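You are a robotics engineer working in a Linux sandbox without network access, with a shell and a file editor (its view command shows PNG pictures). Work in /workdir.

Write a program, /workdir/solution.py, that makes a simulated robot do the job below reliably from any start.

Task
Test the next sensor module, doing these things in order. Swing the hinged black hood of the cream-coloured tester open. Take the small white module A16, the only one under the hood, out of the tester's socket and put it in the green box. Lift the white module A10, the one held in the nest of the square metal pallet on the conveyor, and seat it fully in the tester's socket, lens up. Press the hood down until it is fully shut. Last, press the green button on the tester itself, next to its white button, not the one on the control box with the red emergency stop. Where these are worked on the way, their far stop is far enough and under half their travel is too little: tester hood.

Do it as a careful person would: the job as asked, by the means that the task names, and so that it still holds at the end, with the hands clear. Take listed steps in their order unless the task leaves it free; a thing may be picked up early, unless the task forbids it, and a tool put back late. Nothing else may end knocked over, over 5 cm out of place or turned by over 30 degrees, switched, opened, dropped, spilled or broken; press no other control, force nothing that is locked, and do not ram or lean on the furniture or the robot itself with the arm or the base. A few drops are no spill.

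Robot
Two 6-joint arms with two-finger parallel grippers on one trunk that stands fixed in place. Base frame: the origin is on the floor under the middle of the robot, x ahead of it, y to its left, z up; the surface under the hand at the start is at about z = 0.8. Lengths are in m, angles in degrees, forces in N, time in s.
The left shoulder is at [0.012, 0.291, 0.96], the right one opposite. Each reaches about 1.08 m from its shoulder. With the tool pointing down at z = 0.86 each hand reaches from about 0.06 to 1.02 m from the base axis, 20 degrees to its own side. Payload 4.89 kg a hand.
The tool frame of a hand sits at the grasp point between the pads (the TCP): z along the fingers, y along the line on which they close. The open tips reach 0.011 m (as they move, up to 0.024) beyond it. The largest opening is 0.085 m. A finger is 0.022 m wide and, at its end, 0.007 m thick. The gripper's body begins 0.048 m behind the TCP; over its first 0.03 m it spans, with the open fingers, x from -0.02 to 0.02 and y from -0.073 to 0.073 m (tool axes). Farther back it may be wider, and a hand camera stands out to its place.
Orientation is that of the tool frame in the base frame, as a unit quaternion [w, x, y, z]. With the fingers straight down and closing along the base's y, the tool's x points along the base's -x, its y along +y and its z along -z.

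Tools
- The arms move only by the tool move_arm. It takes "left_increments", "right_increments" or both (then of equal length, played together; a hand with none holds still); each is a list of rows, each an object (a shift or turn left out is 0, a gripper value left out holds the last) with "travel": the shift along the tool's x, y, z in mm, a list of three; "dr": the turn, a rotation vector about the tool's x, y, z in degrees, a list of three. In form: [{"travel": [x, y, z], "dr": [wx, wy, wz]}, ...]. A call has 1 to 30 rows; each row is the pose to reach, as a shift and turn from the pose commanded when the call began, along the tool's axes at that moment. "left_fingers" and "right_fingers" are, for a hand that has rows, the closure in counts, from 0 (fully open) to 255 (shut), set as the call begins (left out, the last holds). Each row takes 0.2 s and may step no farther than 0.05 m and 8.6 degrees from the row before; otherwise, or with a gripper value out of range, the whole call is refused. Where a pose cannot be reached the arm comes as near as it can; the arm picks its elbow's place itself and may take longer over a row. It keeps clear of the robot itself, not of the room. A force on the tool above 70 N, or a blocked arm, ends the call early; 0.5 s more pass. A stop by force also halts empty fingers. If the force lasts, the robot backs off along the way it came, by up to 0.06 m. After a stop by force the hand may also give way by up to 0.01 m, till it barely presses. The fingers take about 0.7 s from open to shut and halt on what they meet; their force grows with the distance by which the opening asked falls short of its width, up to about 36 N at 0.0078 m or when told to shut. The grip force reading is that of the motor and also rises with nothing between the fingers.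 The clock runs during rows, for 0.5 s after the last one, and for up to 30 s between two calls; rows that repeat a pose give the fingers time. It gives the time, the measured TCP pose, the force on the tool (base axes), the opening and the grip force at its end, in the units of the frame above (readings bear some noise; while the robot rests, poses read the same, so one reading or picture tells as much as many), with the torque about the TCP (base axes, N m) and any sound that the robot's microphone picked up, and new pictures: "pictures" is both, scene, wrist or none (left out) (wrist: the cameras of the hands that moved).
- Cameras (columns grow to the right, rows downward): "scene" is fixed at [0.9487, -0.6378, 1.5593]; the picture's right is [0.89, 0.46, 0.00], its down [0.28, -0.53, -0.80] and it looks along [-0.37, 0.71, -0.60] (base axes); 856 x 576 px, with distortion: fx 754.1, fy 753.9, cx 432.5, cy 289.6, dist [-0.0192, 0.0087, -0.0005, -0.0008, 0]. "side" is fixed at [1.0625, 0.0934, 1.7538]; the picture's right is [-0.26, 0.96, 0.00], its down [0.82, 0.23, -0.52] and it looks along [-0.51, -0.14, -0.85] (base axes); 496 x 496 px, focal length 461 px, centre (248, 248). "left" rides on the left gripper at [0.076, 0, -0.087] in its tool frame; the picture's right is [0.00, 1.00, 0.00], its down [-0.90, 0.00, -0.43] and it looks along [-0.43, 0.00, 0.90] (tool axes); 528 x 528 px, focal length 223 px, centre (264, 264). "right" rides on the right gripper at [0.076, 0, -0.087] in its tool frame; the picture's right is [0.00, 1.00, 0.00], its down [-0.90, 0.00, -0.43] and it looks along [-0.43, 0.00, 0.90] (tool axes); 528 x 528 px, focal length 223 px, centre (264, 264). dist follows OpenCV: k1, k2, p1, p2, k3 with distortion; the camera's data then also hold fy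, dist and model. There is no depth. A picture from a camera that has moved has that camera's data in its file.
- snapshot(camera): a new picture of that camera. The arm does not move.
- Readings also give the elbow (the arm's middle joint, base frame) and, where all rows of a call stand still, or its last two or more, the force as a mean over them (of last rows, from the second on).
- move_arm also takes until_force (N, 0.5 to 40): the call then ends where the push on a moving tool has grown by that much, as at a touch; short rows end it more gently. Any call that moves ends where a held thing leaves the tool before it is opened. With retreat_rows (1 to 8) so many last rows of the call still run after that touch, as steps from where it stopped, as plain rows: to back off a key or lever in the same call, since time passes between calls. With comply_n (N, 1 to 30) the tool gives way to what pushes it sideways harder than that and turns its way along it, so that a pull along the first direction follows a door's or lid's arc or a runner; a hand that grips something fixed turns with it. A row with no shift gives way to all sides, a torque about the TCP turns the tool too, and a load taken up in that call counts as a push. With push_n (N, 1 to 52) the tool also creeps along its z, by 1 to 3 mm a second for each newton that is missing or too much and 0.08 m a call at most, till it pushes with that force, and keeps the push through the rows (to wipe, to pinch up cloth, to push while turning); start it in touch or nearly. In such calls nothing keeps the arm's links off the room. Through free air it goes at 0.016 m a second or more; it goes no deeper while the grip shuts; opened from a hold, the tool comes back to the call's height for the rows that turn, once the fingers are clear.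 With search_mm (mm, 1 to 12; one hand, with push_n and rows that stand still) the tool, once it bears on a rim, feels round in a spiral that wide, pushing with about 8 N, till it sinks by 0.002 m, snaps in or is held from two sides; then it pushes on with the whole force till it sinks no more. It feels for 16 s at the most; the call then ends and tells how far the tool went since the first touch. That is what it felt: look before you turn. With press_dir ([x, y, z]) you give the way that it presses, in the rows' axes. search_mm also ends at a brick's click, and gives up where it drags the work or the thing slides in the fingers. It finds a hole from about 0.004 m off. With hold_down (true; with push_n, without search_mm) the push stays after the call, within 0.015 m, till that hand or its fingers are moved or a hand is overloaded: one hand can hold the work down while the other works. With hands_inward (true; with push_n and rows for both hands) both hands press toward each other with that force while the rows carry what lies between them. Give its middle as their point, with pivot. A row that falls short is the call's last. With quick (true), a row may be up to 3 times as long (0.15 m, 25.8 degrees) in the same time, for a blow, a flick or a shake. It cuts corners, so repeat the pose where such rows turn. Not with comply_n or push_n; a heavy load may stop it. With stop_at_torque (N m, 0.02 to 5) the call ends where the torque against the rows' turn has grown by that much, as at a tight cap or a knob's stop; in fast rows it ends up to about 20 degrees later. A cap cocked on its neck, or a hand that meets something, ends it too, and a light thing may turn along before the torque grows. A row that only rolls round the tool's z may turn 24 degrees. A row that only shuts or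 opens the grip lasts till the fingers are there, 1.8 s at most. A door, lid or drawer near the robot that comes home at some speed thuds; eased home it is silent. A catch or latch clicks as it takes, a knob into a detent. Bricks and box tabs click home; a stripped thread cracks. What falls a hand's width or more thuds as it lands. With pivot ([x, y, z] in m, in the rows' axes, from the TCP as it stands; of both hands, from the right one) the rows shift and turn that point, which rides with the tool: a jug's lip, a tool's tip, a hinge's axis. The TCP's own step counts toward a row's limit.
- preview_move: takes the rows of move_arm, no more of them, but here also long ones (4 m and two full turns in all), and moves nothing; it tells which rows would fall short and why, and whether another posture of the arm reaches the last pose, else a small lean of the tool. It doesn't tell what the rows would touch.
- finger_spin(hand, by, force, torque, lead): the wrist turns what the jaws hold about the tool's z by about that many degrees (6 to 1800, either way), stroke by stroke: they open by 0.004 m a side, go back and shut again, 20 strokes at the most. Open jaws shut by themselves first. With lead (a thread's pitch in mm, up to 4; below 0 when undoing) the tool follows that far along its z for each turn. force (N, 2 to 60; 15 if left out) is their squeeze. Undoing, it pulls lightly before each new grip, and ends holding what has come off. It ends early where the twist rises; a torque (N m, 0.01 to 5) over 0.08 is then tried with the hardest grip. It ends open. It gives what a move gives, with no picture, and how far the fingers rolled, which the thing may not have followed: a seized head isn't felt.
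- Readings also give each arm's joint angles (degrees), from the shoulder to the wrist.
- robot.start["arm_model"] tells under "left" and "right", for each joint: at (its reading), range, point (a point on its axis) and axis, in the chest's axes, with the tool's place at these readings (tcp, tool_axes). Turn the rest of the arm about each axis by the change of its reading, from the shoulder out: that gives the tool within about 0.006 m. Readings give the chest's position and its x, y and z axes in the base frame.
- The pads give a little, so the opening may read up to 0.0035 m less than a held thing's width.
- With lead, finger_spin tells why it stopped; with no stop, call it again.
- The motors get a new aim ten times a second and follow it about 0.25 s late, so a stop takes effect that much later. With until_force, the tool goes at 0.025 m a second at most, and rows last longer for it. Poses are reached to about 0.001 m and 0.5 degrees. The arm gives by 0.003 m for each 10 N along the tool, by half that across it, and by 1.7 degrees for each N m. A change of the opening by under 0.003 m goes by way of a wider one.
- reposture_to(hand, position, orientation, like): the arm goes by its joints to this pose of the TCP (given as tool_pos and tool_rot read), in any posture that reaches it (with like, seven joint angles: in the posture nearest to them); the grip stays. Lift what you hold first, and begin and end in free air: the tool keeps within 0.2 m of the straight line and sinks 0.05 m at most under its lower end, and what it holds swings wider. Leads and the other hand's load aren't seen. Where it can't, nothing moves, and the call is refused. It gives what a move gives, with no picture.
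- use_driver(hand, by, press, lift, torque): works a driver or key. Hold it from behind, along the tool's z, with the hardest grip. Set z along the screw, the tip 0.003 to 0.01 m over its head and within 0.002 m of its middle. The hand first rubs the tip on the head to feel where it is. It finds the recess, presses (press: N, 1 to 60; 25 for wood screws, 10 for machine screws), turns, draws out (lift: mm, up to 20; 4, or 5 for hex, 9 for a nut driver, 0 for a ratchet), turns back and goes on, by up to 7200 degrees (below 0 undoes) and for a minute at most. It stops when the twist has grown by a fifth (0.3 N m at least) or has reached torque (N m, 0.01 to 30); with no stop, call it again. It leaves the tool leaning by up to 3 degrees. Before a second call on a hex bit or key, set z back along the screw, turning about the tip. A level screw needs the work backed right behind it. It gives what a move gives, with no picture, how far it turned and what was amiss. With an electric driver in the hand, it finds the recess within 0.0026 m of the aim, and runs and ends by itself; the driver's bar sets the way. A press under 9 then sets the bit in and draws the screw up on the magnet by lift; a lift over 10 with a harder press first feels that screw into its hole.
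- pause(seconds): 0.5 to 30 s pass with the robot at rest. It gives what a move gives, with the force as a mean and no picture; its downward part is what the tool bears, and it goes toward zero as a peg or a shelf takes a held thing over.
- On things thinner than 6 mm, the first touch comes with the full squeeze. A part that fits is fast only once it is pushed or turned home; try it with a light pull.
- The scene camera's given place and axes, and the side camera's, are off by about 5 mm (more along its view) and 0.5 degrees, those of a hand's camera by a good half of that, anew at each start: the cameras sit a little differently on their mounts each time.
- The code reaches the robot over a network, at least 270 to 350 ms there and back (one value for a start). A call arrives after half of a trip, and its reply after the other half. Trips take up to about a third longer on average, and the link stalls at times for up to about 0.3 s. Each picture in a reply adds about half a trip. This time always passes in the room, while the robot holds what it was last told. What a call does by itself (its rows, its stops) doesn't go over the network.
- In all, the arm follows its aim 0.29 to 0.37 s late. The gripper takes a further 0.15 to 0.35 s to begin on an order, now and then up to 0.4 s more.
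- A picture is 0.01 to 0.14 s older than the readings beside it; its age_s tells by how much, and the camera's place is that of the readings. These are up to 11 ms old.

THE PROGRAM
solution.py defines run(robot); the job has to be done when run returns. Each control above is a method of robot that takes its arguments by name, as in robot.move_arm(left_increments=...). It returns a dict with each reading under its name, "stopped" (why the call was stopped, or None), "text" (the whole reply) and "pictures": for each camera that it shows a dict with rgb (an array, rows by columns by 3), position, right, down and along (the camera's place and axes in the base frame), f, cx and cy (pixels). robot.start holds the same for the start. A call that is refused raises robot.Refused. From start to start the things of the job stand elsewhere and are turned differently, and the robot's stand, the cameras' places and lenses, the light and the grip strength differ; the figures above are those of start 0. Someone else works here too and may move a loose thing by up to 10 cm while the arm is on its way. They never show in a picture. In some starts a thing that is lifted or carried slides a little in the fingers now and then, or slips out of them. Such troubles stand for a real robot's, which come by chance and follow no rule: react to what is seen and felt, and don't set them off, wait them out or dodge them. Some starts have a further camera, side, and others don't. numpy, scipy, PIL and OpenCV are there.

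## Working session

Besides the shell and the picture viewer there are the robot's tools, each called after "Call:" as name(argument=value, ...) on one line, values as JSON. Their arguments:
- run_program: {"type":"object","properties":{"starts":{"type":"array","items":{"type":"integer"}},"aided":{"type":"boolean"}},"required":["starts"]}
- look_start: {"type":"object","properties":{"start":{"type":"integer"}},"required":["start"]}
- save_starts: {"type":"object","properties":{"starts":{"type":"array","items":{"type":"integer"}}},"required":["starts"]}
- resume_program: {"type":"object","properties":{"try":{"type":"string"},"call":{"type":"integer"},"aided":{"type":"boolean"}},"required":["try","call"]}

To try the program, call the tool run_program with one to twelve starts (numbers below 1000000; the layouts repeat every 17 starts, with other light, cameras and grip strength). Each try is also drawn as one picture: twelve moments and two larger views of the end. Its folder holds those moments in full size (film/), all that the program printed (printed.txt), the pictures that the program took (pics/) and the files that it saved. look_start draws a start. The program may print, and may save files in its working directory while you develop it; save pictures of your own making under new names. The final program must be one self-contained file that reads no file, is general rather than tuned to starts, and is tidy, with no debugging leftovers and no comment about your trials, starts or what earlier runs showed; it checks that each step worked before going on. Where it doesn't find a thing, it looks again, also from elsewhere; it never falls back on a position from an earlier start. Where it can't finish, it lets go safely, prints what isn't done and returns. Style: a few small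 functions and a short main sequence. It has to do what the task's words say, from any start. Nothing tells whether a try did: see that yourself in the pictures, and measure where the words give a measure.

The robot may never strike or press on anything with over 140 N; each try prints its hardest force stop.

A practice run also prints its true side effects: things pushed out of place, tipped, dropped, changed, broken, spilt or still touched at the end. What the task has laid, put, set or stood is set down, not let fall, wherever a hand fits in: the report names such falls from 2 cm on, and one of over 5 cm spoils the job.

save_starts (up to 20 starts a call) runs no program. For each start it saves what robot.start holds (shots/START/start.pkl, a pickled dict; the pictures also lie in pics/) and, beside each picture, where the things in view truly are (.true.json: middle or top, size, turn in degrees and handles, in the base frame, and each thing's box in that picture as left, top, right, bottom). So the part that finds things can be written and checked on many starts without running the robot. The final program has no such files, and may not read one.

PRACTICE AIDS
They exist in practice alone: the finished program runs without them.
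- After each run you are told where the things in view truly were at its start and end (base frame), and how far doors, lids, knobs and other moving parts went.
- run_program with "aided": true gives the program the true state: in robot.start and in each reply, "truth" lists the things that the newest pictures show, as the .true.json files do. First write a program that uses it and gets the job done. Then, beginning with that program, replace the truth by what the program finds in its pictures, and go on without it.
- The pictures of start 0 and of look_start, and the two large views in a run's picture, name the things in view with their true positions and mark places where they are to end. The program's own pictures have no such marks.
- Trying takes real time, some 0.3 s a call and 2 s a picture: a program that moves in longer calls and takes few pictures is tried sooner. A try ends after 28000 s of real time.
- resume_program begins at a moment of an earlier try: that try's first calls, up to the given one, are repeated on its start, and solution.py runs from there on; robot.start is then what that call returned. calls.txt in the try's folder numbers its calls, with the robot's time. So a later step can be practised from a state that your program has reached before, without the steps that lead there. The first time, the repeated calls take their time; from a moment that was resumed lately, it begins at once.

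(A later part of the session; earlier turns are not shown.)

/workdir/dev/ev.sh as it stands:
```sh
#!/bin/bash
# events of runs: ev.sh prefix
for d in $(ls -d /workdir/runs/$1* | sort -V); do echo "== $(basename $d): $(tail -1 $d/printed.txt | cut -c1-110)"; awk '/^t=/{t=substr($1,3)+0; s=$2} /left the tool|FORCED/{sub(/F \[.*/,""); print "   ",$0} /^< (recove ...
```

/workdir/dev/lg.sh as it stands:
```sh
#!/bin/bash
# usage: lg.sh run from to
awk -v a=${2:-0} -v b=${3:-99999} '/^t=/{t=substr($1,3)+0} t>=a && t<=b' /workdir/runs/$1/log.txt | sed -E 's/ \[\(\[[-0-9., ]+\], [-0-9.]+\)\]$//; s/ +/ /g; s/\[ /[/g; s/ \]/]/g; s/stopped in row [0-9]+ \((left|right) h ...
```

Call:
run_program(starts=[26,27,28,29,30,31,32,33], aided=true)

```text
start 26: the program ran to its end; ended at 71 s after 28 calls; force stops 1, the hardest at 70 N; side effects: none; picture: runs/013_start26/film.png
truly, at the start (base frame, m): tester hood middle [0.618, -0.055, 0.868], turned to -0.0 degrees (shut 0.0, open 105.0); green pass box middle [0.345, 0.027, 0.817], turned -68.0 degrees; sensor module middle [0.839, 0.318, 0.963], turned -90.0 degrees; tester socket top [0.622, -0.055, 0.844], turned -90.0 degrees; test button middle [0.492, -0.105, 0.843], slid to -0.0 (shut 0.0, open 0.003); emergency stop button middle [0.51, -0.322, 0.881], slid to 0.0 (shut 0.0, open 0.007); main switch middle [0.6, -0.322, 0.862], turned to 90.0 degrees (shut 0.0, open 90.0); sensor module middle [0.517, 0.181, 0.819], turned -89.0 degrees; nest switch middle [0.545, -0.2, 0.861], turned to 0.0 degrees (shut 0.0, open 90.0); feed button middle [0.494, -0.255, 0.855], slid to -0.0 (shut 0.0, open 0.003); sensor module middle [0.518, 0.127, 0.819], turned -89.0 degrees; return button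 middle [0.494, -0.202, 0.855], slid to -0.0 (shut 0.0, open 0.003); sensor module middle [0.571, 0.183, 0.819], turned -89.0 degrees; black module tray middle [0.545, 0.128, 0.807], turned -89.0 degrees; sensor module middle [0.519, 0.073, 0.819], turned -89.0 degrees; trim dial middle [0.5, -0.018, 0.849], turned to 0.0 degrees (shut -90.0, open 90.0)
truly, at the end (base frame, m): tester hood middle [0.696, -0.055, 0.879], turned to 105.0 degrees (shut 0.0, open 105.0); sensor module middle [0.622, -0.056, 0.858], turned -90.0 degrees; green pass box middle [0.345, 0.027, 0.817], turned -68.0 degrees; sensor module middle [0.839, 0.318, 0.963], turned -90.0 degrees; tester socket top [0.622, -0.055, 0.844], turned -90.0 degrees; test button middle [0.492, -0.105, 0.843], slid to -0.0 (shut 0.0, open 0.003); trim dial middle [0.5, -0.018, 0.849], turned to 0.0 degrees (shut -90.0, open 90.0); store button middle [0.492, -0.072, 0.843], slid to -0.0 (shut 0.0, open 0.003); nest switch middle [0.545, -0.2, 0.861], turned to 0.0 degrees (shut 0.0, open 90.0); sensor module middle [0.519, 0.073, 0.819], turned -89.0 degrees; return button middle [0.494, -0.202, 0.855], slid to -0.0 (shut 0.0, open 0.003); black module tray middle [0.545, 0.128, 0.807], turned -89.0 degrees; sensor module middle [0.518, 0.127, 0.819], turned -89.0 degrees; feed button middle [0.494, -0.255, 0.855], slid to -0.0 (shut 0.0, open 0.003); sensor module middle [0.571, 0.183, 0.819], turned -89.0 degrees; main switch middle [0.6, -0.322, 0.862], turned to 90.0 degrees (shut 0.0, open 90.0)
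truly, parts that move: tester hood turns from 0 (shut) to 105 (open) degrees: -0 at the start, -0 to 105 on the way, 105 at the end; test button slides from 0 (shut) to 3 (open) mm: -0 at the start, -0 to -0 on the way, -0 at the end; emergency stop button slides from 0 (shut) to 7 (open) mm: 0 at the start, 0 to 0 on the way, 0 at the end; main switch turns from 0 (shut) to 90 (open) degrees: 90 at the start, 90 to 90 on the way, 90 at the end; nest switch turns from 0 (shut) to 90 (open) degrees: 0 at the start, 0 to 0 on the way, 0 at the end; feed button slides from 0 (shut) to 3 (open) mm: -0 at the start, -0 to -0 on the way, -0 at the end; return button slides from 0 (shut) to 3 (open) mm: -0 at the start, -0 to -0 on the way, -0 at the end; trim dial turns from -90 (shut) to 90 (open) degrees: 0 at the start, 0 to 0 on the way, 0 at the end
Stopped: stopped in row 2 (right hand): the force on the tool passed its limit at 70 N (the readings are from after the stop); the commanded pose is now the measured one. Not done: put A16 in the green box, seat A10, shut the hood, press the green button.

start 27: the program ran to its end; ended at 401 s after 141 calls; force stops 0; side effects: none; picture: runs/013_start27/film.png
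truly, at the start (base frame, m): tester hood middle [0.618, -0.055, 0.868], turned to -0.0 degrees (shut 0.0, open 105.0); green pass box middle [0.391, 0.062, 0.817], turned 150.0 degrees; sensor module middle [0.839, 0.318, 0.963], turned -90.0 degrees; tester socket top [0.622, -0.055, 0.844], turned -90.0 degrees; test button middle [0.492, -0.105, 0.843], slid to -0.0 (shut 0.0, open 0.003); emergency stop button middle [0.51, -0.322, 0.881], slid to 0.0 (shut 0.0, open 0.007); main switch middle [0.6, -0.322, 0.862], turned to 90.0 degrees (shut 0.0, open 90.0); nest switch middle [0.545, -0.2, 0.861], turned to 0.0 degrees (shut 0.0, open 90.0); feed button middle [0.494, -0.255, 0.855], slid to -0.0 (shut 0.0, open 0.003); return button middle [0.494, -0.202, 0.855], slid to -0.0 (shut 0.0, open 0.003); sensor module middle [0.517, 0.181, 0.819], turned -89.0 degrees; sensor module middle [0.518, 0.127, 0.819], turned -89.0 degrees; trim dial middle [0.5, -0.018, 0.849], turned to 0.0 degrees (shut -90.0, open 90.0); sensor module middle [0.519, 0.073, 0.819], turned -89.0 degrees; store button middle [0.492, -0.072, 0.843], slid to -0.0 (shut 0.0, open 0.003); sensor module middle [0.571, 0.183, 0.819], turned -89.0 degrees
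truly, at the end (base frame, m): tester hood middle [0.696, -0.055, 0.879], turned to 105.0 degrees (shut 0.0, open 105.0); sensor module middle [0.392, 0.061, 0.818], turned -90.0 degrees; green pass box middle [0.391, 0.062, 0.817], turned 150.0 degrees; sensor module middle [0.793, 0.349, 0.984], turned -89.0 degrees; tester socket top [0.622, -0.055, 0.844], turned -90.0 degrees; test button middle [0.492, -0.105, 0.843], slid to -0.0 (shut 0.0, open 0.003); worn lens sleeve middle [0.891, 0.334, 0.949], turned -90.0 degrees; opener finger middle [0.924, 0.273, 0.99], slid to 0.008 (shut 0.0, open 0.008); nest jaw middle [0.846, 0.287, 0.943], slid to 0.0049 (shut 0.0, open 0.006); emergency stop button middle [0.51, -0.322, 0.881], slid to 0.0 (shut 0.0, open 0.007); workpiece pallet middle [0.871, 0.322, 0.926], turned -90.0 degrees; feed button middle [0.494, -0.255, 0.855], slid to -0.0 (shut 0.0, open 0.003); pallet stopper middle [0.838, 0.322, 0.881], slid to -0.0 (shut 0.0, open 0.012); main switch middle [0.6, -0.322, 0.862], turned to 90.0 degrees (shut 0.0, open 90.0); return button middle [0.494, -0.202, 0.855], slid to -0.0 (shut 0.0, open 0.003); nest switch middle [0.545, -0.2, 0.861], turned to 0.0 degrees (shut 0.0, open 90.0)
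truly, parts that move: tester hood turns from 0 (shut) to 105 (open) degrees: -0 at the start, -0 to 105 on the way, 105 at the end; test button slides from 0 (shut) to 3 (open) mm: -0 at the start, -0 to -0 on the way, -0 at the end; emergency stop button slides from 0 (shut) to 7 (open) mm: 0 at the start, 0 to 0 on the way, 0 at the end; main switch turns from 0 (shut) to 90 (open) degrees: 90 at the start, 90 to 90 on the way, 90 at the end; nest switch turns from 0 (shut) to 90 (open) degrees: 0 at the start, 0 to 0 on the way, 0 at the end; feed button slides from 0 (shut) to 3 (open) mm: -0 at the start, -0 to -0 on the way, -0 at the end; return button slides from 0 (shut) to 3 (open) mm: -0 at the start, -0 to -0 on the way, -0 at the end; trim dial turns from -90 (shut) to 90 (open) degrees: 0 at the start, 0 to 0 on the way, 0 at the end
Stopped: the module is lost, or lies where the arm cannot get at it. Not done: seat A10, shut the hood, press the green button.

start 28: the program ran to its end; ended at 570 s after 212 calls; force stops 0; side effects: none; picture: runs/013_start28/film.png
truly, at the start (base frame, m): tester hood middle [0.618, -0.055, 0.868], turned to -0.0 degrees (shut 0.0, open 105.0); green pass box middle [0.26, -0.022, 0.817], turned -171.0 degrees; sensor module middle [0.839, 0.318, 0.963], turned -90.0 degrees; tester socket top [0.622, -0.055, 0.844], turned -90.0 degrees; test button middle [0.492, -0.105, 0.843], slid to -0.0 (shut 0.0, open 0.003); emergency stop button middle [0.51, -0.322, 0.881], slid to 0.0 (shut 0.0, open 0.007); feed button middle [0.494, -0.255, 0.855], slid to -0.0 (shut 0.0, open 0.003); nest switch middle [0.545, -0.2, 0.861], turned to 0.0 degrees (shut 0.0, open 90.0); return button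 middle [0.494, -0.202, 0.855], slid to -0.0 (shut 0.0, open 0.003); main switch middle [0.6, -0.322, 0.862], turned to 90.0 degrees (shut 0.0, open 90.0); sensor module middle [0.518, 0.127, 0.819], turned -88.0 degrees; sensor module middle [0.517, 0.181, 0.819], turned -88.0 degrees; trim dial middle [0.5, -0.018, 0.849], turned to 0.0 degrees (shut -90.0, open 90.0); sensor module middle [0.519, 0.073, 0.819], turned -88.0 degrees; sensor module middle [0.571, 0.183, 0.819], turned -88.0 degrees; black module tray middle [0.545, 0.128, 0.807], turned -88.0 degrees
truly, at the end (base frame, m): tester hood middle [0.618, -0.055, 0.868], turned to -0.0 degrees (shut 0.0, open 105.0); sensor module middle [0.262, -0.021, 0.815], turned -90.0 degrees; green pass box middle [0.26, -0.022, 0.817], turned -171.0 degrees; sensor module middle [0.622, -0.054, 0.858], turned -90.0 degrees; tester socket top [0.622, -0.055, 0.844], turned -90.0 degrees; test button middle [0.492, -0.105, 0.843], slid to -0.0 (shut 0.0, open 0.003); emergency stop button middle [0.51, -0.322, 0.881], slid to 0.0 (shut 0.0, open 0.007); feed button middle [0.494, -0.255, 0.855], slid to -0.0 (shut 0.0, open 0.003); main switch middle [0.6, -0.322, 0.862], turned to 90.0 degrees (shut 0.0, open 90.0); return button middle [0.494, -0.202, 0.855], slid to -0.0 (shut 0.0, open 0.003); nest switch middle [0.545, -0.2, 0.861], turned to 0.0 degrees (shut 0.0, open 90.0); sensor module middle [0.517, 0.181, 0.819], turned -88.0 degrees; red reject box middle [0.534, -0.525, 0.817], turned -93.0 degrees; sensor module middle [0.518, 0.127, 0.819], turned -88.0 degrees; sensor module middle [0.571, 0.183, 0.819], turned -88.0 degrees; black module tray middle [0.545, 0.128, 0.807], turned -88.0 degrees
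truly, parts that move: tester hood turns from 0 (shut) to 105 (open) degrees: -0 at the start, -0 to 105 on the way, -0 at the end; test button slides from 0 (shut) to 3 (open) mm: -0 at the start, -0 to 2.4 on the way, -0 at the end; emergency stop button slides from 0 (shut) to 7 (open) mm: 0 at the start, 0 to 0 on the way, 0 at the end; feed button slides from 0 (shut) to 3 (open) mm: -0 at the start, -0 to -0 on the way, -0 at the end; nest switch turns from 0 (shut) to 90 (open) degrees: 0 at the start, 0 to 0 on the way, 0 at the end; return button slides from 0 (shut) to 3 (open) mm: -0 at the start, -0 to -0 on the way, -0 at the end; main switch turns from 0 (shut) to 90 (open) degrees: 90 at the start, 90 to 90 on the way, 90 at the end; trim dial turns from -90 (shut) to 90 (open) degrees: 0 at the start, 0 to 0 on the way, 0 at the end
The job is done.

start 29: the program ran to its end; ended at 421 s after 169 calls; force stops 0; side effects: none; picture: runs/013_start29/film.png
truly, at the start (base frame, m): tester hood middle [0.618, -0.055, 0.868], turned to -0.0 degrees (shut 0.0, open 105.0); green pass box middle [0.312, -0.067, 0.817], turned 95.0 degrees; sensor module middle [0.839, 0.318, 0.963], turned -90.0 degrees; tester socket top [0.622, -0.055, 0.844], turned -90.0 degrees; test button middle [0.492, -0.105, 0.843], slid to -0.0 (shut 0.0, open 0.003); nest switch middle [0.545, -0.2, 0.861], turned to 0.0 degrees (shut 0.0, open 90.0); return button middle [0.494, -0.202, 0.855], slid to -0.0 (shut 0.0, open 0.003); emergency stop button middle [0.51, -0.322, 0.881], slid to 0.0 (shut 0.0, open 0.007); feed button middle [0.494, -0.255, 0.855], slid to -0.0 (shut 0.0, open 0.003); main switch middle [0.6, -0.322, 0.862],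 turned to 90.0 degrees (shut 0.0, open 90.0); store button middle [0.492, -0.072, 0.843], slid to -0.0 (shut 0.0, open 0.003); trim dial middle [0.5, -0.018, 0.849], turned to 0.0 degrees (shut -90.0, open 90.0); sensor module middle [0.518, 0.127, 0.819], turned -89.0 degrees; sensor module middle [0.519, 0.073, 0.819], turned -89.0 degrees; sensor module middle [0.517, 0.181, 0.819], turned -89.0 degrees; black module tray middle [0.545, 0.128, 0.807], turned -89.0 degrees
truly, at the end (base frame, m): tester hood middle [0.618, -0.055, 0.868], turned to -0.0 degrees (shut 0.0, open 105.0); sensor module middle [0.312, -0.067, 0.818], turned -89.0 degrees; green pass box middle [0.312, -0.067, 0.817], turned 95.0 degrees; sensor module middle [0.623, -0.056, 0.858], turned -91.0 degrees; tester socket top [0.622, -0.055, 0.844], turned -90.0 degrees; test button middle [0.492, -0.105, 0.843], slid to -0.0 (shut 0.0, open 0.003); emergency stop button middle [0.51, -0.322, 0.881], slid to 0.0 (shut 0.0, open 0.007); feed button middle [0.494, -0.255, 0.855], slid to -0.0 (shut 0.0, open 0.003); main switch middle [0.6, -0.322, 0.862], turned to 90.0 degrees (shut 0.0, open 90.0); return button middle [0.494, -0.202, 0.855], slid to -0.0 (shut 0.0, open 0.003); nest switch middle [0.545, -0.2, 0.861], turned to 0.0 degrees (shut 0.0, open 90.0); sensor module middle [0.517, 0.181, 0.819], turned -89.0 degrees; red reject box middle [0.534, -0.525, 0.817], turned -93.0 degrees; sensor module middle [0.518, 0.127, 0.819], turned -89.0 degrees; sensor module middle [0.571, 0.183, 0.819], turned -89.0 degrees; black module tray middle [0.545, 0.128, 0.807], turned -89.0 degrees
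truly, parts that move: tester hood turns from 0 (shut) to 105 (open) degrees: -0 at the start, -0 to 105 on the way, -0 at the end; test button slides from 0 (shut) to 3 (open) mm: -0 at the start, -0 to 2.5 on the way, -0 at the end; nest switch turns from 0 (shut) to 90 (open) degrees: 0 at the start, 0 to 0 on the way, 0 at the end; return button slides from 0 (shut) to 3 (open) mm: -0 at the start, -0 to -0 on the way, -0 at the end; emergency stop button slides from 0 (shut) to 7 (open) mm: 0 at the start, 0 to 0 on the way, 0 at the end; feed button slides from 0 (shut) to 3 (open) mm: -0 at the start, -0 to -0 on the way, -0 at the end; main switch turns from 0 (shut) to 90 (open) degrees: 90 at the start, 90 to 90 on the way, 90 at the end; store button slides from 0 (shut) to 3 (open) mm: -0 at the start, -0 to -0 on the way, -0 at the end
The job is done.

start 30: the program ran to its end; ended at 331 s after 120 calls; force stops 0; side effects: none; picture: runs/013_start30/film.png
truly, at the start (base frame, m): tester hood middle [0.618, -0.005, 0.868], turned to -0.0 degrees (shut 0.0, open 105.0); green pass box middle [0.378, 0.023, 0.817], turned 92.0 degrees; sensor module middle [0.839, 0.368, 0.963], turned -90.0 degrees; tester socket top [0.622, -0.005, 0.844], turned -90.0 degrees; test button middle [0.492, -0.055, 0.843], slid to -0.0 (shut 0.0, open 0.003); emergency stop button middle [0.51, -0.272, 0.881], slid to 0.0 (shut 0.0, open 0.007); nest switch middle [0.545, -0.15, 0.861], turned to 0.0 degrees (shut 0.0, open 90.0); return button middle [0.494, -0.152, 0.855], slid to -0.0 (shut 0.0, open 0.003); feed button middle [0.494, -0.205, 0.855], slid to -0.0 (shut 0.0, open 0.003); main switch middle [0.6, -0.272, 0.862],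 turned to 90.0 degrees (shut 0.0, open 90.0); sensor module middle [0.518, 0.177, 0.819], turned -88.0 degrees; sensor module middle [0.517, 0.231, 0.819], turned -88.0 degrees; trim dial middle [0.5, 0.032, 0.849], turned to 0.0 degrees (shut -90.0, open 90.0); sensor module middle [0.519, 0.123, 0.819], turned -88.0 degrees; store button middle [0.492, -0.022, 0.843], slid to -0.0 (shut 0.0, open 0.003); black module tray middle [0.545, 0.178, 0.807], turned -88.0 degrees
truly, at the end (base frame, m): tester hood middle [0.696, -0.005, 0.879], turned to 105.0 degrees (shut 0.0, open 105.0); sensor module middle [0.556, 0.03, 0.851], turned -96.0 degrees; green pass box middle [0.378, 0.023, 0.817], turned 92.0 degrees; sensor module middle [0.839, 0.368, 0.963], turned -90.0 degrees; tester socket top [0.622, -0.005, 0.844], turned -90.0 degrees; test button middle [0.492, -0.055, 0.843], slid to -0.0 (shut 0.0, open 0.003); trim dial middle [0.5, 0.032, 0.849], turned to 0.0 degrees (shut -90.0, open 90.0); store button middle [0.492, -0.022, 0.843], slid to -0.0 (shut 0.0, open 0.003); sensor module middle [0.519, 0.123, 0.819], turned -88.0 degrees; nest switch middle [0.545, -0.15, 0.861], turned to 0.0 degrees (shut 0.0, open 90.0); sensor module middle [0.518, 0.177, 0.819], turned -88.0 degrees; return button middle [0.494, -0.152, 0.855], slid to -0.0 (shut 0.0, open 0.003); black module tray middle [0.545, 0.178, 0.807], turned -88.0 degrees; sensor module middle [0.571, 0.233, 0.819], turned -88.0 degrees; sensor module middle [0.517, 0.231, 0.819], turned -88.0 degrees; feed button middle [0.494, -0.205, 0.855], slid to -0.0 (shut 0.0, open 0.003)
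truly, parts that move: tester hood turns from 0 (shut) to 105 (open) degrees: -0 at the start, -0 to 105 on the way, 105 at the end; test button slides from 0 (shut) to 3 (open) mm: -0 at the start, -0 to -0 on the way, -0 at the end; emergency stop button slides from 0 (shut) to 7 (open) mm: 0 at the start, 0 to 0 on the way, 0 at the end; nest switch turns from 0 (shut) to 90 (open) degrees: 0 at the start, 0 to 0 on the way, 0 at the end; return button slides from 0 (shut) to 3 (open) mm: -0 at the start, -0 to -0 on the way, -0 at the end; feed button slides from 0 (shut) to 3 (open) mm: -0 at the start, -0 to -0 on the way, -0 at the end; main switch turns from 0 (shut) to 90 (open) degrees: 90 at the start, 90 to 90 on the way, 90 at the end; trim dial turns from -90 (shut) to 90 (open) degrees: 0 at the start, 0 to 0 on the way, 0 at the end
Stopped: the arm does not reach its goal. Not done: put A16 in the green box, seat A10, shut the hood, press the green button.

start 31: the program ran to its end; ended at 361 s after 143 calls; force stops 0; side effects: none; picture: runs/013_start31/film.png
truly, at the start (base frame, m): tester hood middle [0.618, -0.055, 0.868], turned to -0.0 degrees (shut 0.0, open 105.0); green pass box middle [0.376, 0.084, 0.817], turned -136.0 degrees; sensor module middle [0.839, 0.318, 0.963], turned -90.0 degrees; tester socket top [0.622, -0.055, 0.844], turned -90.0 degrees; test button middle [0.492, -0.105, 0.843], slid to -0.0 (shut 0.0, open 0.003); emergency stop button middle [0.51, -0.322, 0.881], slid to 0.0 (shut 0.0, open 0.007); feed button middle [0.494, -0.255, 0.855], slid to -0.0 (shut 0.0, open 0.003); nest switch middle [0.545, -0.2, 0.861], turned to 0.0 degrees (shut 0.0, open 90.0); return button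 middle [0.494, -0.202, 0.855], slid to -0.0 (shut 0.0, open 0.003); main switch middle [0.6, -0.322, 0.862], turned to 90.0 degrees (shut 0.0, open 90.0); store button middle [0.492, -0.072, 0.843], slid to -0.0 (shut 0.0, open 0.003); trim dial middle [0.5, -0.018, 0.849], turned to 0.0 degrees (shut -90.0, open 90.0); sensor module middle [0.517, 0.181, 0.819], turned -89.0 degrees; sensor module middle [0.518, 0.127, 0.819], turned -89.0 degrees; sensor module middle [0.571, 0.183, 0.819], turned -89.0 degrees; sensor module middle [0.519, 0.073, 0.819], turned -89.0 degrees
truly, at the end (base frame, m): tester hood middle [0.618, -0.055, 0.868], turned to -0.0 degrees (shut 0.0, open 105.0); sensor module middle [0.376, 0.084, 0.818], turned -90.0 degrees; green pass box middle [0.376, 0.084, 0.817], turned -136.0 degrees; sensor module middle [0.623, -0.055, 0.858], turned -90.0 degrees; tester socket top [0.622, -0.055, 0.844], turned -90.0 degrees; test button middle [0.492, -0.105, 0.843], slid to -0.0 (shut 0.0, open 0.003); emergency stop button middle [0.51, -0.322, 0.881], slid to 0.0 (shut 0.0, open 0.007); feed button middle [0.494, -0.255, 0.855], slid to -0.0 (shut 0.0, open 0.003); main switch middle [0.6, -0.322, 0.862], turned to 90.0 degrees (shut 0.0, open 90.0); return button middle [0.494, -0.202, 0.855], slid to -0.0 (shut 0.0, open 0.003); nest switch middle [0.545, -0.2, 0.861], turned to 0.0 degrees (shut 0.0, open 90.0); sensor module middle [0.517, 0.181, 0.819], turned -89.0 degrees; sensor module middle [0.518, 0.127, 0.819], turned -89.0 degrees; red reject box middle [0.534, -0.525, 0.817], turned -93.0 degrees; sensor module middle [0.571, 0.183, 0.819], turned -89.0 degrees; black module tray middle [0.545, 0.128, 0.807], turned -89.0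 degrees
truly, parts that move: tester hood turns from 0 (shut) to 105 (open) degrees: -0 at the start, -0 to 105 on the way, -0 at the end; test button slides from 0 (shut) to 3 (open) mm: -0 at the start, -0 to 2.5 on the way, -0 at the end; emergency stop button slides from 0 (shut) to 7 (open) mm: 0 at the start, 0 to 0 on the way, 0 at the end; feed button slides from 0 (shut) to 3 (open) mm: -0 at the start, -0 to -0 on the way, -0 at the end; nest switch turns from 0 (shut) to 90 (open) degrees: 0 at the start, 0 to 0 on the way, 0 at the end; return button slides from 0 (shut) to 3 (open) mm: -0 at the start, -0 to -0 on the way, -0 at the end; main switch turns from 0 (shut) to 90 (open) degrees: 90 at the start, 90 to 90 on the way, 90 at the end; store button slides from 0 (shut) to 3 (open) mm: -0 at the start, -0 to -0 on the way, -0 at the end
The job is done.

start 32: the program ran to its end; ended at 383 s after 145 calls; force stops 0; side effects: none; picture: runs/013_start32/film.png
truly, at the start (base frame, m): tester hood middle [0.618, -0.055, 0.868], turned to -0.0 degrees (shut 0.0, open 105.0); green pass box middle [0.346, 0.009, 0.817], turned -99.0 degrees; sensor module middle [0.839, 0.318, 0.963], turned -90.0 degrees; tester socket top [0.622, -0.055, 0.844], turned -90.0 degrees; test button middle [0.492, -0.105, 0.843], slid to -0.0 (shut 0.0, open 0.003); emergency stop button middle [0.51, -0.322, 0.881], slid to 0.0 (shut 0.0, open 0.007); main switch middle [0.6, -0.322, 0.862], turned to 90.0 degrees (shut 0.0, open 90.0); nest switch middle [0.545, -0.2, 0.861], turned to 0.0 degrees (shut 0.0, open 90.0); feed button middle [0.494, -0.255, 0.855], slid to -0.0 (shut 0.0, open 0.003); return button middle [0.494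, -0.202, 0.855], slid to -0.0 (shut 0.0, open 0.003); store button middle [0.492, -0.072, 0.843], slid to -0.0 (shut 0.0, open 0.003); sensor module middle [0.518, 0.127, 0.819], turned -89.0 degrees; sensor module middle [0.517, 0.181, 0.819], turned -89.0 degrees; trim dial middle [0.5, -0.018, 0.849], turned to 0.0 degrees (shut -90.0, open 90.0); sensor module middle [0.519, 0.073, 0.819], turned -89.0 degrees; red reject box middle [0.534, -0.525, 0.817], turned -93.0 degrees
truly, at the end (base frame, m): tester hood middle [0.618, -0.055, 0.868], turned to -0.0 degrees (shut 0.0, open 105.0); sensor module middle [0.348, 0.009, 0.815], turned -92.0 degrees; green pass box middle [0.346, 0.009, 0.817], turned -99.0 degrees; sensor module middle [0.622, -0.056, 0.858], turned -91.0 degrees; tester socket top [0.622, -0.055, 0.844], turned -90.0 degrees; test button middle [0.492, -0.105, 0.843], slid to -0.0 (shut 0.0, open 0.003); emergency stop button middle [0.51, -0.322, 0.881], slid to 0.0 (shut 0.0, open 0.007); feed button middle [0.494, -0.255, 0.855], slid to -0.0 (shut 0.0, open 0.003); main switch middle [0.6, -0.322, 0.862], turned to 90.0 degrees (shut 0.0, open 90.0); return button middle [0.494, -0.202, 0.855], slid to -0.0 (shut 0.0, open 0.003); nest switch middle [0.545, -0.2, 0.861], turned to 0.0 degrees (shut 0.0, open 90.0); sensor module middle [0.517, 0.181, 0.819], turned -89.0 degrees; red reject box middle [0.534, -0.525, 0.817], turned -93.0 degrees; sensor module middle [0.518, 0.127, 0.819], turned -89.0 degrees; sensor module middle [0.571, 0.183, 0.819], turned -89.0 degrees; black module tray middle [0.545, 0.128, 0.807], turned -89.0 degrees
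truly, parts that move: tester hood turns from 0 (shut) to 105 (open) degrees: -0 at the start, -0 to 105 on the way, -0 at the end; test button slides from 0 (shut) to 3 (open) mm: -0 at the start, -0 to 2.4 on the way, -0 at the end; emergency stop button slides from 0 (shut) to 7 (open) mm: 0 at the start, 0 to 0 on the way, 0 at the end; main switch turns from 0 (shut) to 90 (open) degrees: 90 at the start, 90 to 90 on the way, 90 at the end; nest switch turns from 0 (shut) to 90 (open) degrees: 0 at the start, 0 to 0 on the way, 0 at the end; feed button slides from 0 (shut) to 3 (open) mm: -0 at the start, -0 to -0 on the way, -0 at the end; return button slides from 0 (shut) to 3 (open) mm: -0 at the start, -0 to -0 on the way, -0 at the end; store button slides from 0 (shut) to 3 (open) mm: -0 at the start, -0 to -0 on the way, -0 at the end
The job is done.

start 33: the program ran to its end; ended at 444 s after 170 calls; force stops 0; side effects: none; picture: runs/013_start33/film.png
truly, at the start (base frame, m): tester hood middle [0.618, -0.055, 0.868], turned to -0.0 degrees (shut 0.0, open 105.0); green pass box middle [0.345, -0.067, 0.817], turned 67.0 degrees; sensor module middle [0.839, 0.318, 0.963], turned -90.0 degrees; tester socket top [0.622, -0.055, 0.844], turned -90.0 degrees; test button middle [0.492, -0.105, 0.843], slid to -0.0 (shut 0.0, open 0.003); emergency stop button middle [0.51, -0.322, 0.881], slid to 0.0 (shut 0.0, open 0.007); main switch middle [0.6, -0.322, 0.862], turned to 90.0 degrees (shut 0.0, open 90.0); feed button middle [0.494, -0.255, 0.855], slid to -0.0 (shut 0.0, open 0.003); nest switch middle [0.545, -0.2, 0.861], turned to 0.0 degrees (shut 0.0, open 90.0); return button middle [0.494, -0.202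, 0.855], slid to -0.0 (shut 0.0, open 0.003); sensor module middle [0.517, 0.181, 0.819], turned -89.0 degrees; sensor module middle [0.518, 0.127, 0.819], turned -89.0 degrees; store button middle [0.492, -0.072, 0.843], slid to -0.0 (shut 0.0, open 0.003); trim dial middle [0.5, -0.018, 0.849], turned to 0.0 degrees (shut -90.0, open 90.0); sensor module middle [0.519, 0.073, 0.819], turned -89.0 degrees; red reject box middle [0.534, -0.525, 0.817], turned -93.0 degrees
truly, at the end (base frame, m): tester hood middle [0.696, -0.055, 0.879], turned to 105.0 degrees (shut 0.0, open 105.0); sensor module middle [0.505, -0.057, 0.858], turned -64.0 degrees; green pass box middle [0.345, -0.067, 0.817], turned 67.0 degrees; sensor module middle [0.839, 0.318, 0.963], turned -90.0 degrees; tester socket top [0.622, -0.055, 0.844], turned -90.0 degrees; test button middle [0.492, -0.105, 0.843], slid to -0.0 (shut 0.0, open 0.003); store button middle [0.492, -0.072, 0.843], slid to -0.0 (shut 0.0, open 0.003); trim dial middle [0.5, -0.018, 0.849], turned to 0.0 degrees (shut -90.0, open 90.0); return button middle [0.494, -0.202, 0.855], slid to -0.0 (shut 0.0, open 0.003); nest switch middle [0.545, -0.2, 0.861], turned to 0.0 degrees (shut 0.0, open 90.0); feed button middle [0.494, -0.255, 0.855], slid to -0.0 (shut 0.0, open 0.003); sensor module middle [0.519, 0.073, 0.819], turned -89.0 degrees; sensor module middle [0.518, 0.127, 0.819], turned -89.0 degrees; emergency stop button middle [0.51, -0.322, 0.881], slid to 0.0 (shut 0.0, open 0.007); black module tray middle [0.545, 0.128, 0.807], turned -89.0 degrees; sensor module middle [0.517, 0.181, 0.819], turned -89.0 degrees
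truly, parts that move: tester hood turns from 0 (shut) to 105 (open) degrees: -0 at the start, -0 to 105 on the way, 105 at the end; test button slides from 0 (shut) to 3 (open) mm: -0 at the start, -0 to -0 on the way, -0 at the end; emergency stop button slides from 0 (shut) to 7 (open) mm: 0 at the start, 0 to 0 on the way, 0 at the end; main switch turns from 0 (shut) to 90 (open) degrees: 90 at the start, 90 to 90 on the way, 90 at the end; feed button slides from 0 (shut) to 3 (open) mm: -0 at the start, -0 to -0 on the way, -0 at the end; nest switch turns from 0 (shut) to 90 (open) degrees: 0 at the start, 0 to 0 on the way, 0 at the end; return button slides from 0 (shut) to 3 (open) mm: -0 at the start, -0 to -0 on the way, -0 at the end; store button slides from 0 (shut) to 3 (open) mm: -0 at the start, -0 to -0 on the way, -0 at the end
Stopped: the module does not stay in the fingers. Not done: put A16 in the green box, seat A10, shut the hood, press the green button.
```

```bash
cd /workdir/dev; ./ev.sh 013 10; ./lg.sh 013_start26 45 80 200
```

```text
== 013_start26: Stopped: stopped in row 2 (right hand): the force on the tool passed its limit at 70 N (the readings are from 
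 66 r < pick raised Unfinished('stopped in row 2 (right hand): the force on the tool passed its limit at 70 N (the readings are fr
== 013_start27: Stopped: the module is lost, or lies where the arm cannot get at it. Not done: seat A10, shut the hood, press 
 FORCED DROP [ 0.401 -0.007 0.887]
 104.5 r < recover [ 0.399 -0.0019 0.8485] yaw 3.3 tilt 3.7 head 3 score 0.60
 FORCED DROP [0.798 0.337 1.014]
 276.9 l < inspect raised Lost('the module is not to be seen')
 390.1 l < inspect raised Lost('the module is not to be seen')
 390.1 l < recover raised Unfinished('the module is lost, or lies where the arm cannot get at it')
== 013_start28: The job is done.
 FORCED DROP [ 0.602 -0.056 0.894]
 121.3 r < inspect raised Lost('the module is not to be seen')
 154 r < recover [ 0.5473 -0.0377 0.8505] yaw -55.5 tilt 116.8 head -55 score 0.67
 FORCED DROP [0.378 0.075 0.879]
 318.7 l < recover [0.3788 0.0643 0.8121] yaw -0.3 tilt 3.2 head -0 score 0.65
 FORCED DROP [ 0.395 -0.008 0.89 ]
 392.2 l < inspect raised Lost('the module is not to be seen')
 425.7 l < recover [ 0.391 -0.0135 0.8121] yaw -22.1 tilt 3.7 head -22 score 0.64
== 013_start29: The job is done.
 FORCED DROP [ 0.405 -0.026 0.889]
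 97.1 r < recover [ 0.4007 -0.004 0.8133] yaw 1.0 tilt 3.7 head 1 score 0.62
 FORCED DROP [0.357 0.131 0.879]
 251.1 l < recover [0.3591 0.1294 0.8132] yaw -12.0 tilt 4.5 head -12 score 0.63
 FORCED DROP [0.392 0.009 0.888]
 303.6 l < recover [ 0.3929 -0.0102 0.8132] yaw 13.6 tilt 2.7 head 14 score 0.62
== 013_start30: Stopped: the arm does not reach its goal. Not done: put A16 in the green box, seat A10, shut the hood, press t
 FORCED DROP [ 0.607 -0.006 0.894]
 118.4 r < inspect raised Lost('the module is not to be seen')
 150.4 r < recover [ 0.5627 -0.003 0.8505] yaw -4.3 tilt 90.1 head -4 score 0.72
 178.8 r < close_on False
 198 r < pick raised Lost('the fingers have missed the module')
 225.7 r < recover [0.5554 0.0284 0.8461] yaw -6.1 tilt 89.8 head -7 score 0.58
 257.9 r < close_on False
 270.6 r < close_on False
 285.8 r < close_on False
 301.5 r < close_on False
== 013_start31: The job is done.
 t=71.7 r [ 0.4026 -0.0241 0.889 ] err [ 0.5 0.1 -0. ] [-0.1 0. 0.1] 
 92.8 r < recover [ 0.4192 -0.0304 0.8122] yaw -0.0 tilt 3.6 head -0 score 0.64
 FORCED DROP [0.793 0.34 1.014]
 235.5 l < recover [0.7728 0.3987 0.9836] yaw 2.0 tilt 1.0 head 2 score 0.63
== 013_start32: The job is done.
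 FORCED DROP [ 0.598 -0.056 0.894]
 119.3 r < inspect raised Lost('the module is not to be seen')
 151.8 r < recover [ 0.5597 -0.0654 0.8491] yaw 18.1 tilt 89.6 head 18 score 0.69
== 013_start33: Stopped: the module does not stay in the fingers. Not done: put A16 in the green box, seat A10, shut the hood,
 FORCED DROP [ 0.528 -0.056 0.894]
 93 r < recover [ 0.5057 -0.0581 0.8563] yaw 26.1 tilt 23.4 head 26 score 0.56
 107.2 r < pick raised Lost('there is no room for the fingers beside the module')
 117.3 r < recover [ 0.5054 -0.058 0.8568] yaw 26.1 tilt 23.8 head 26 score 0.55
 131.8 r < pick raised Lost('there is no room for the fingers beside the module')
 141.8 r < recover [ 0.5049 -0.0582 0.8575] yaw 25.7 tilt 22.6 head 26 score 0.56
 156.2 r < pick raised Lost('there is no room for the fingers beside the module')
 166.1 r < recover [ 0.5058 -0.0583 0.8566] yaw 25.8 tilt 23.3 head 26 score 0.55
 180.1 r < pick raised Lost('there is no room for the fingers beside the module')
 190.1 r < recover [ 0.5059 -0.0581 0.8561] yaw 26.3 tilt 23.3 head 26 score 0.55
t=47.7 r [0.4019 -0.0254 0.999] err [0.2 -0.1 0.2] [-0.1 0. -0.1] F [0.0, 0.4, 0.2] w 0.0851 
 LOOK 5 [([-220.0, -28.3, 141.3], [0.622, -0.055, 0.858], -90.0, 0)]
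t=50.1 r [0.4019 -0.0254 0.999] err [0.4 -0.1 0.2] [-0.1 0. -0.2] F [-0.5, -0.4, 0.5] w 0.0851 
 LOOK 6 [([-219.8, -28.3, 141.3], [0.622, -0.055, 0.858], -90.0, 0)]
 FIT ['BOX'] [0.3452 0.0256 0.8] yaw -68.5 tilt 0 score 0.85 from [0.402 -0.025 0.8]
t=54.1 r [0.622 -0.0554 0.977] err [-0.4 0.3 0.1] [0. 0. -0.2] F [-0.1, 0.0, 0.1] w 0.0851 
> pick
> close_on
t=57.4 r [0.622 -0.0554 0.9308] err [-0.4 0.5 -0.] [0. 0. -0.1] F [-0.2, 0.2, 0.1] w 0.0851 
t=60.0 r [0.622 -0.0554 0.9008] err [-0.5 0.7 0.2] [0. 0. -0.1] F [-0.1, 0.1, -0.1] w 0.0464 
t=61.7 r [0.622 -0.0554 0.9008] err [0.3 0.3 0.3] [0. 0. -0.1] F [0.5, 0.6, 0.0] w 0.0464 
t=64.5 r [0.622 -0.0554 0.8708] err [-0.1 -0.5 -0.4] [-0.1 0. -0.1] F [0.5, -0.2, -0.4] w 0.0464 
t=66.0 r [0.6219 -0.0559 0.8704] err [0.3 0.1 1.4] [0. 0. -0.1] F [0.1, -0.9, -0.1] w 0.0339  the force on the tool passed its limit at 70 N (the readings are from after the stop)
< close_on raised Unfinished(' the force on the tool passed its limit at 70 N (the readings are from after the stop); the commanded pose is now the measured one')
< pick raised Unfinished(' the force on the tool passed its limit at 70 N (the readings are from after the stop); the commanded pose is now the measured one')
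t=68.5 r [0.6222 -0.0558 0.8718] err [0. 0.1 0.3] [-0.1 0. 0.] F [0.3, -0.4, 0.1] w 0.0438 
t=70.7 r [0.6222 -0.0558 0.9168] err [0. 0.1 -0.4] [-0.1 0. 0.] F [0.4, -0.8, -0.3] w 0.0438 
```

```bash
cd /workdir/runs; for d in 011* 012* 013*; do awk -v d=$d '/^> close_on/{c++} /^t=/{p2=p1; p1=$0} /^< close_on/ && c==1 && !s {s=1; print d, p2; print "      ", p1}' $d/log.txt | sed -E 's/ +/ /g; s/\[ /[/g; s/t=[0-9.]+ r \[[^]]*\] err//; s/\] \[[^]]*\] F/] F/' | cut -c1-70 | paste - -; done; echo; grep -h "LOAD \[0. 0. 1.\]" 011*/log.txt 012*/log.txt 013*/log.txt | sed -E 's/.*\[ *([-0-9.]+) +([-0-9.]+) +([-0-9.]+) *\]$/\3/' | sort -n | awk '{printf "%s ", $1}'
```

```text
011_start0  [0.2 0.8 0.4] F [-0.4, 1.3, -0.1] w 0.046 	  [0. 0. 0.1] F [-0.5, -0.6, -0.2] w 0.034 
011_start1  [-0.4 -0.5 0.4] F [-0.5, 1.4, -0.1] w 0.0465 	  [0. 0. 0.1] F [-0.6, 0.2, 0.7] w 0.0342 
011_start10  [-0.6 -0.3 0.5] F [0.5, -0.4, -0.4] w 0.0463 	  [0. -0.4 0. ] F [0.4, -2.3, -0.3] w 0.0341 
011_start12  [0.1 -0.1 0.2] F [0.4, -0.4, -0.6] w 0.0465 	  [0. -0.4 0.1] F [-0.7, -2.7, 0.3] w 0.0339 
011_start13  [-0.2 -0.3 -0.1] F [0.3, 0.6, 0.9] w 0.0459 	  [-0.2 -0.4 0.6] F [-0.2, -0.8, 1.3] w 0.0337 
011_start16  [0.1 0.2 -0. ] F [0.0, -0.9, -0.4] w 0.0464 	  [0.1 0. 0.7] F [0.7, 0.3, 1.7] w 0.0339 
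011_start3  [0. -0.5 -0.3] F [0.4, 0.7, 0.4] w 0.0463 	  [0. 0.2 0.7] F [-0.3, 1.4, 2.4] w 0.0339 
011_start7  [-0.1 -0.8 -0.2] F [-0.4, -0.3, 0.2] w 0.0462 	  [0. -0.2 0.8] F [-0.1, -0.2, 2.5] w 0.0339 
012_start10  [-0.3 -0.3 -0.1] F [0.9, 0.1, -0.6] w 0.0464 	  [0.3 0.4 0.7] F [-0.3, -0.2, 1.5] w 0.0339 
012_start12  [0.2 0.2 -0. ] F [0.1, 0.2, -0.9] w 0.0466 	  [-0.1 0.1 0.5] F [-0.2, 1.5, 2.9] w 0.0342 
012_start13  [0.6 0.3 -0.4] F [0.6, -0.1, 0.2] w 0.046 	  [-0.2 -0.2 0.8] F [0.3, 0.1, 3.4] w 0.034 
012_start19  [0.4 -0.3 0.4] F [0.7, -0.4, 0.5] w 0.0458 	  [0. 0.1 0.1] F [0.0, -0.5, 0.6] w 0.034 
012_start21  [0.3 0.2 0.4] F [-0.1, -0.5, 0.1] w 0.046 	  [0. -0.1 0. ] F [-0.4, -0.3, 0.6] w 0.0342 
012_start22  [0.1 -0.2 -0. ] F [0.0, 0.0, -0.1] w 0.0461 	  [0. 0. 0.4] F [-0.9, 0.1, 2.2] w 0.034 
012_start23  [-0.4 0.3 0.2] F [0.5, -0.5, -0.3] w 0.0465 	  [0. -0.1 0.2] F [-1.3, -0.2, 0.2] w 0.0342 
012_start25  [0.3 0.4 0.3] F [0.2, 0.3, -0.2] w 0.0459 	  [-0.4 0.4 0.2] F [-0.7, 1.2, 2.9] w 0.034 
013_start26  [-0.1 -0.5 -0.4] F [0.5, -0.2, -0.4] w 0.0464 	  [0.3 0.1 1.4] F [0.1, -0.9, -0.1] w 0.0339 stopped in row 2 (right h
013_start27  [0.4 -0.3 0.7] F [-0.4, -0.2, -0.1] w 0.0465 	  [-0.8 0.9 0. ] F [0.2, 0.4, -0.2] w 0.0339 
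013_start28  [-0.1 -0.2 -0. ] F [0.2, 0.6, 0.0] w 0.0464 	  [0. 0. 0.4] F [-0.2, -0.8, 1.6] w 0.0341 
013_start29  [-0.2 0.4 -0.1] F [-0.7, 0.4, 1.0] w 0.0461 	  [0. -0.2 0.4] F [-0.5, -0.7, 0.4] w 0.0337 
013_start30  [-0.1 -0.1 0.1] F [0.0, -0.4, 0.1] w 0.0458 	  [0. -0.1 0.3] F [0.1, -1.7, 0.4] w 0.0342 
013_start31  [-0.7 0.1 -0.2] F [0.7, 0.7, 0.3] w 0.0458 	  [0.1 0.1 0.6] F [-0.3, 1.3, 2.8] w 0.0341 
013_start32  [0.3 0. -0.3] F [0.3, 0.1, -0.3] w 0.0463 	  [0.2 -0.2 0.7] F [1.2, 0.5, 2.5] w 0.0341 
013_start33  [-0.4 0.4 -0. ] F [0.0, 0.4, 0.6] w 0.0465 	  [0. -0.5 0.5] F [0.2, 1.0, 1.4] w 0.0341 

12.6 12.9 13. 13.1 13.1 13.2 13.3 13.3 13.3 13.4 13.4 13.4 13.4 13.5 13.5 13.6 13.6 13.6 13.6 13.6 13.6 13.6 13.6 13.7 13.7 13.7 13.7 13.7 13.8 13.8 13.8 13.8 13.8 13.8 13.9 13.9 13.9 14. 14.1 14.1 14.1 14.1 14.1 14.1 14.1 14.2 14.2 14.3 14.4 14.4 14.5 14.5 14.5 14.5 14.6 14.6 14.6 14.6 14.6 14.7 14.7 14.7 14.7 14.7 14.8 14.8 14.8 14.9 14.9 15.2 15.3 15.3 15.5 15.5 15.8 16.3 16.3 16.4 16.5 16.5 16.5 16.7 16.7 16.8 17.9 
```

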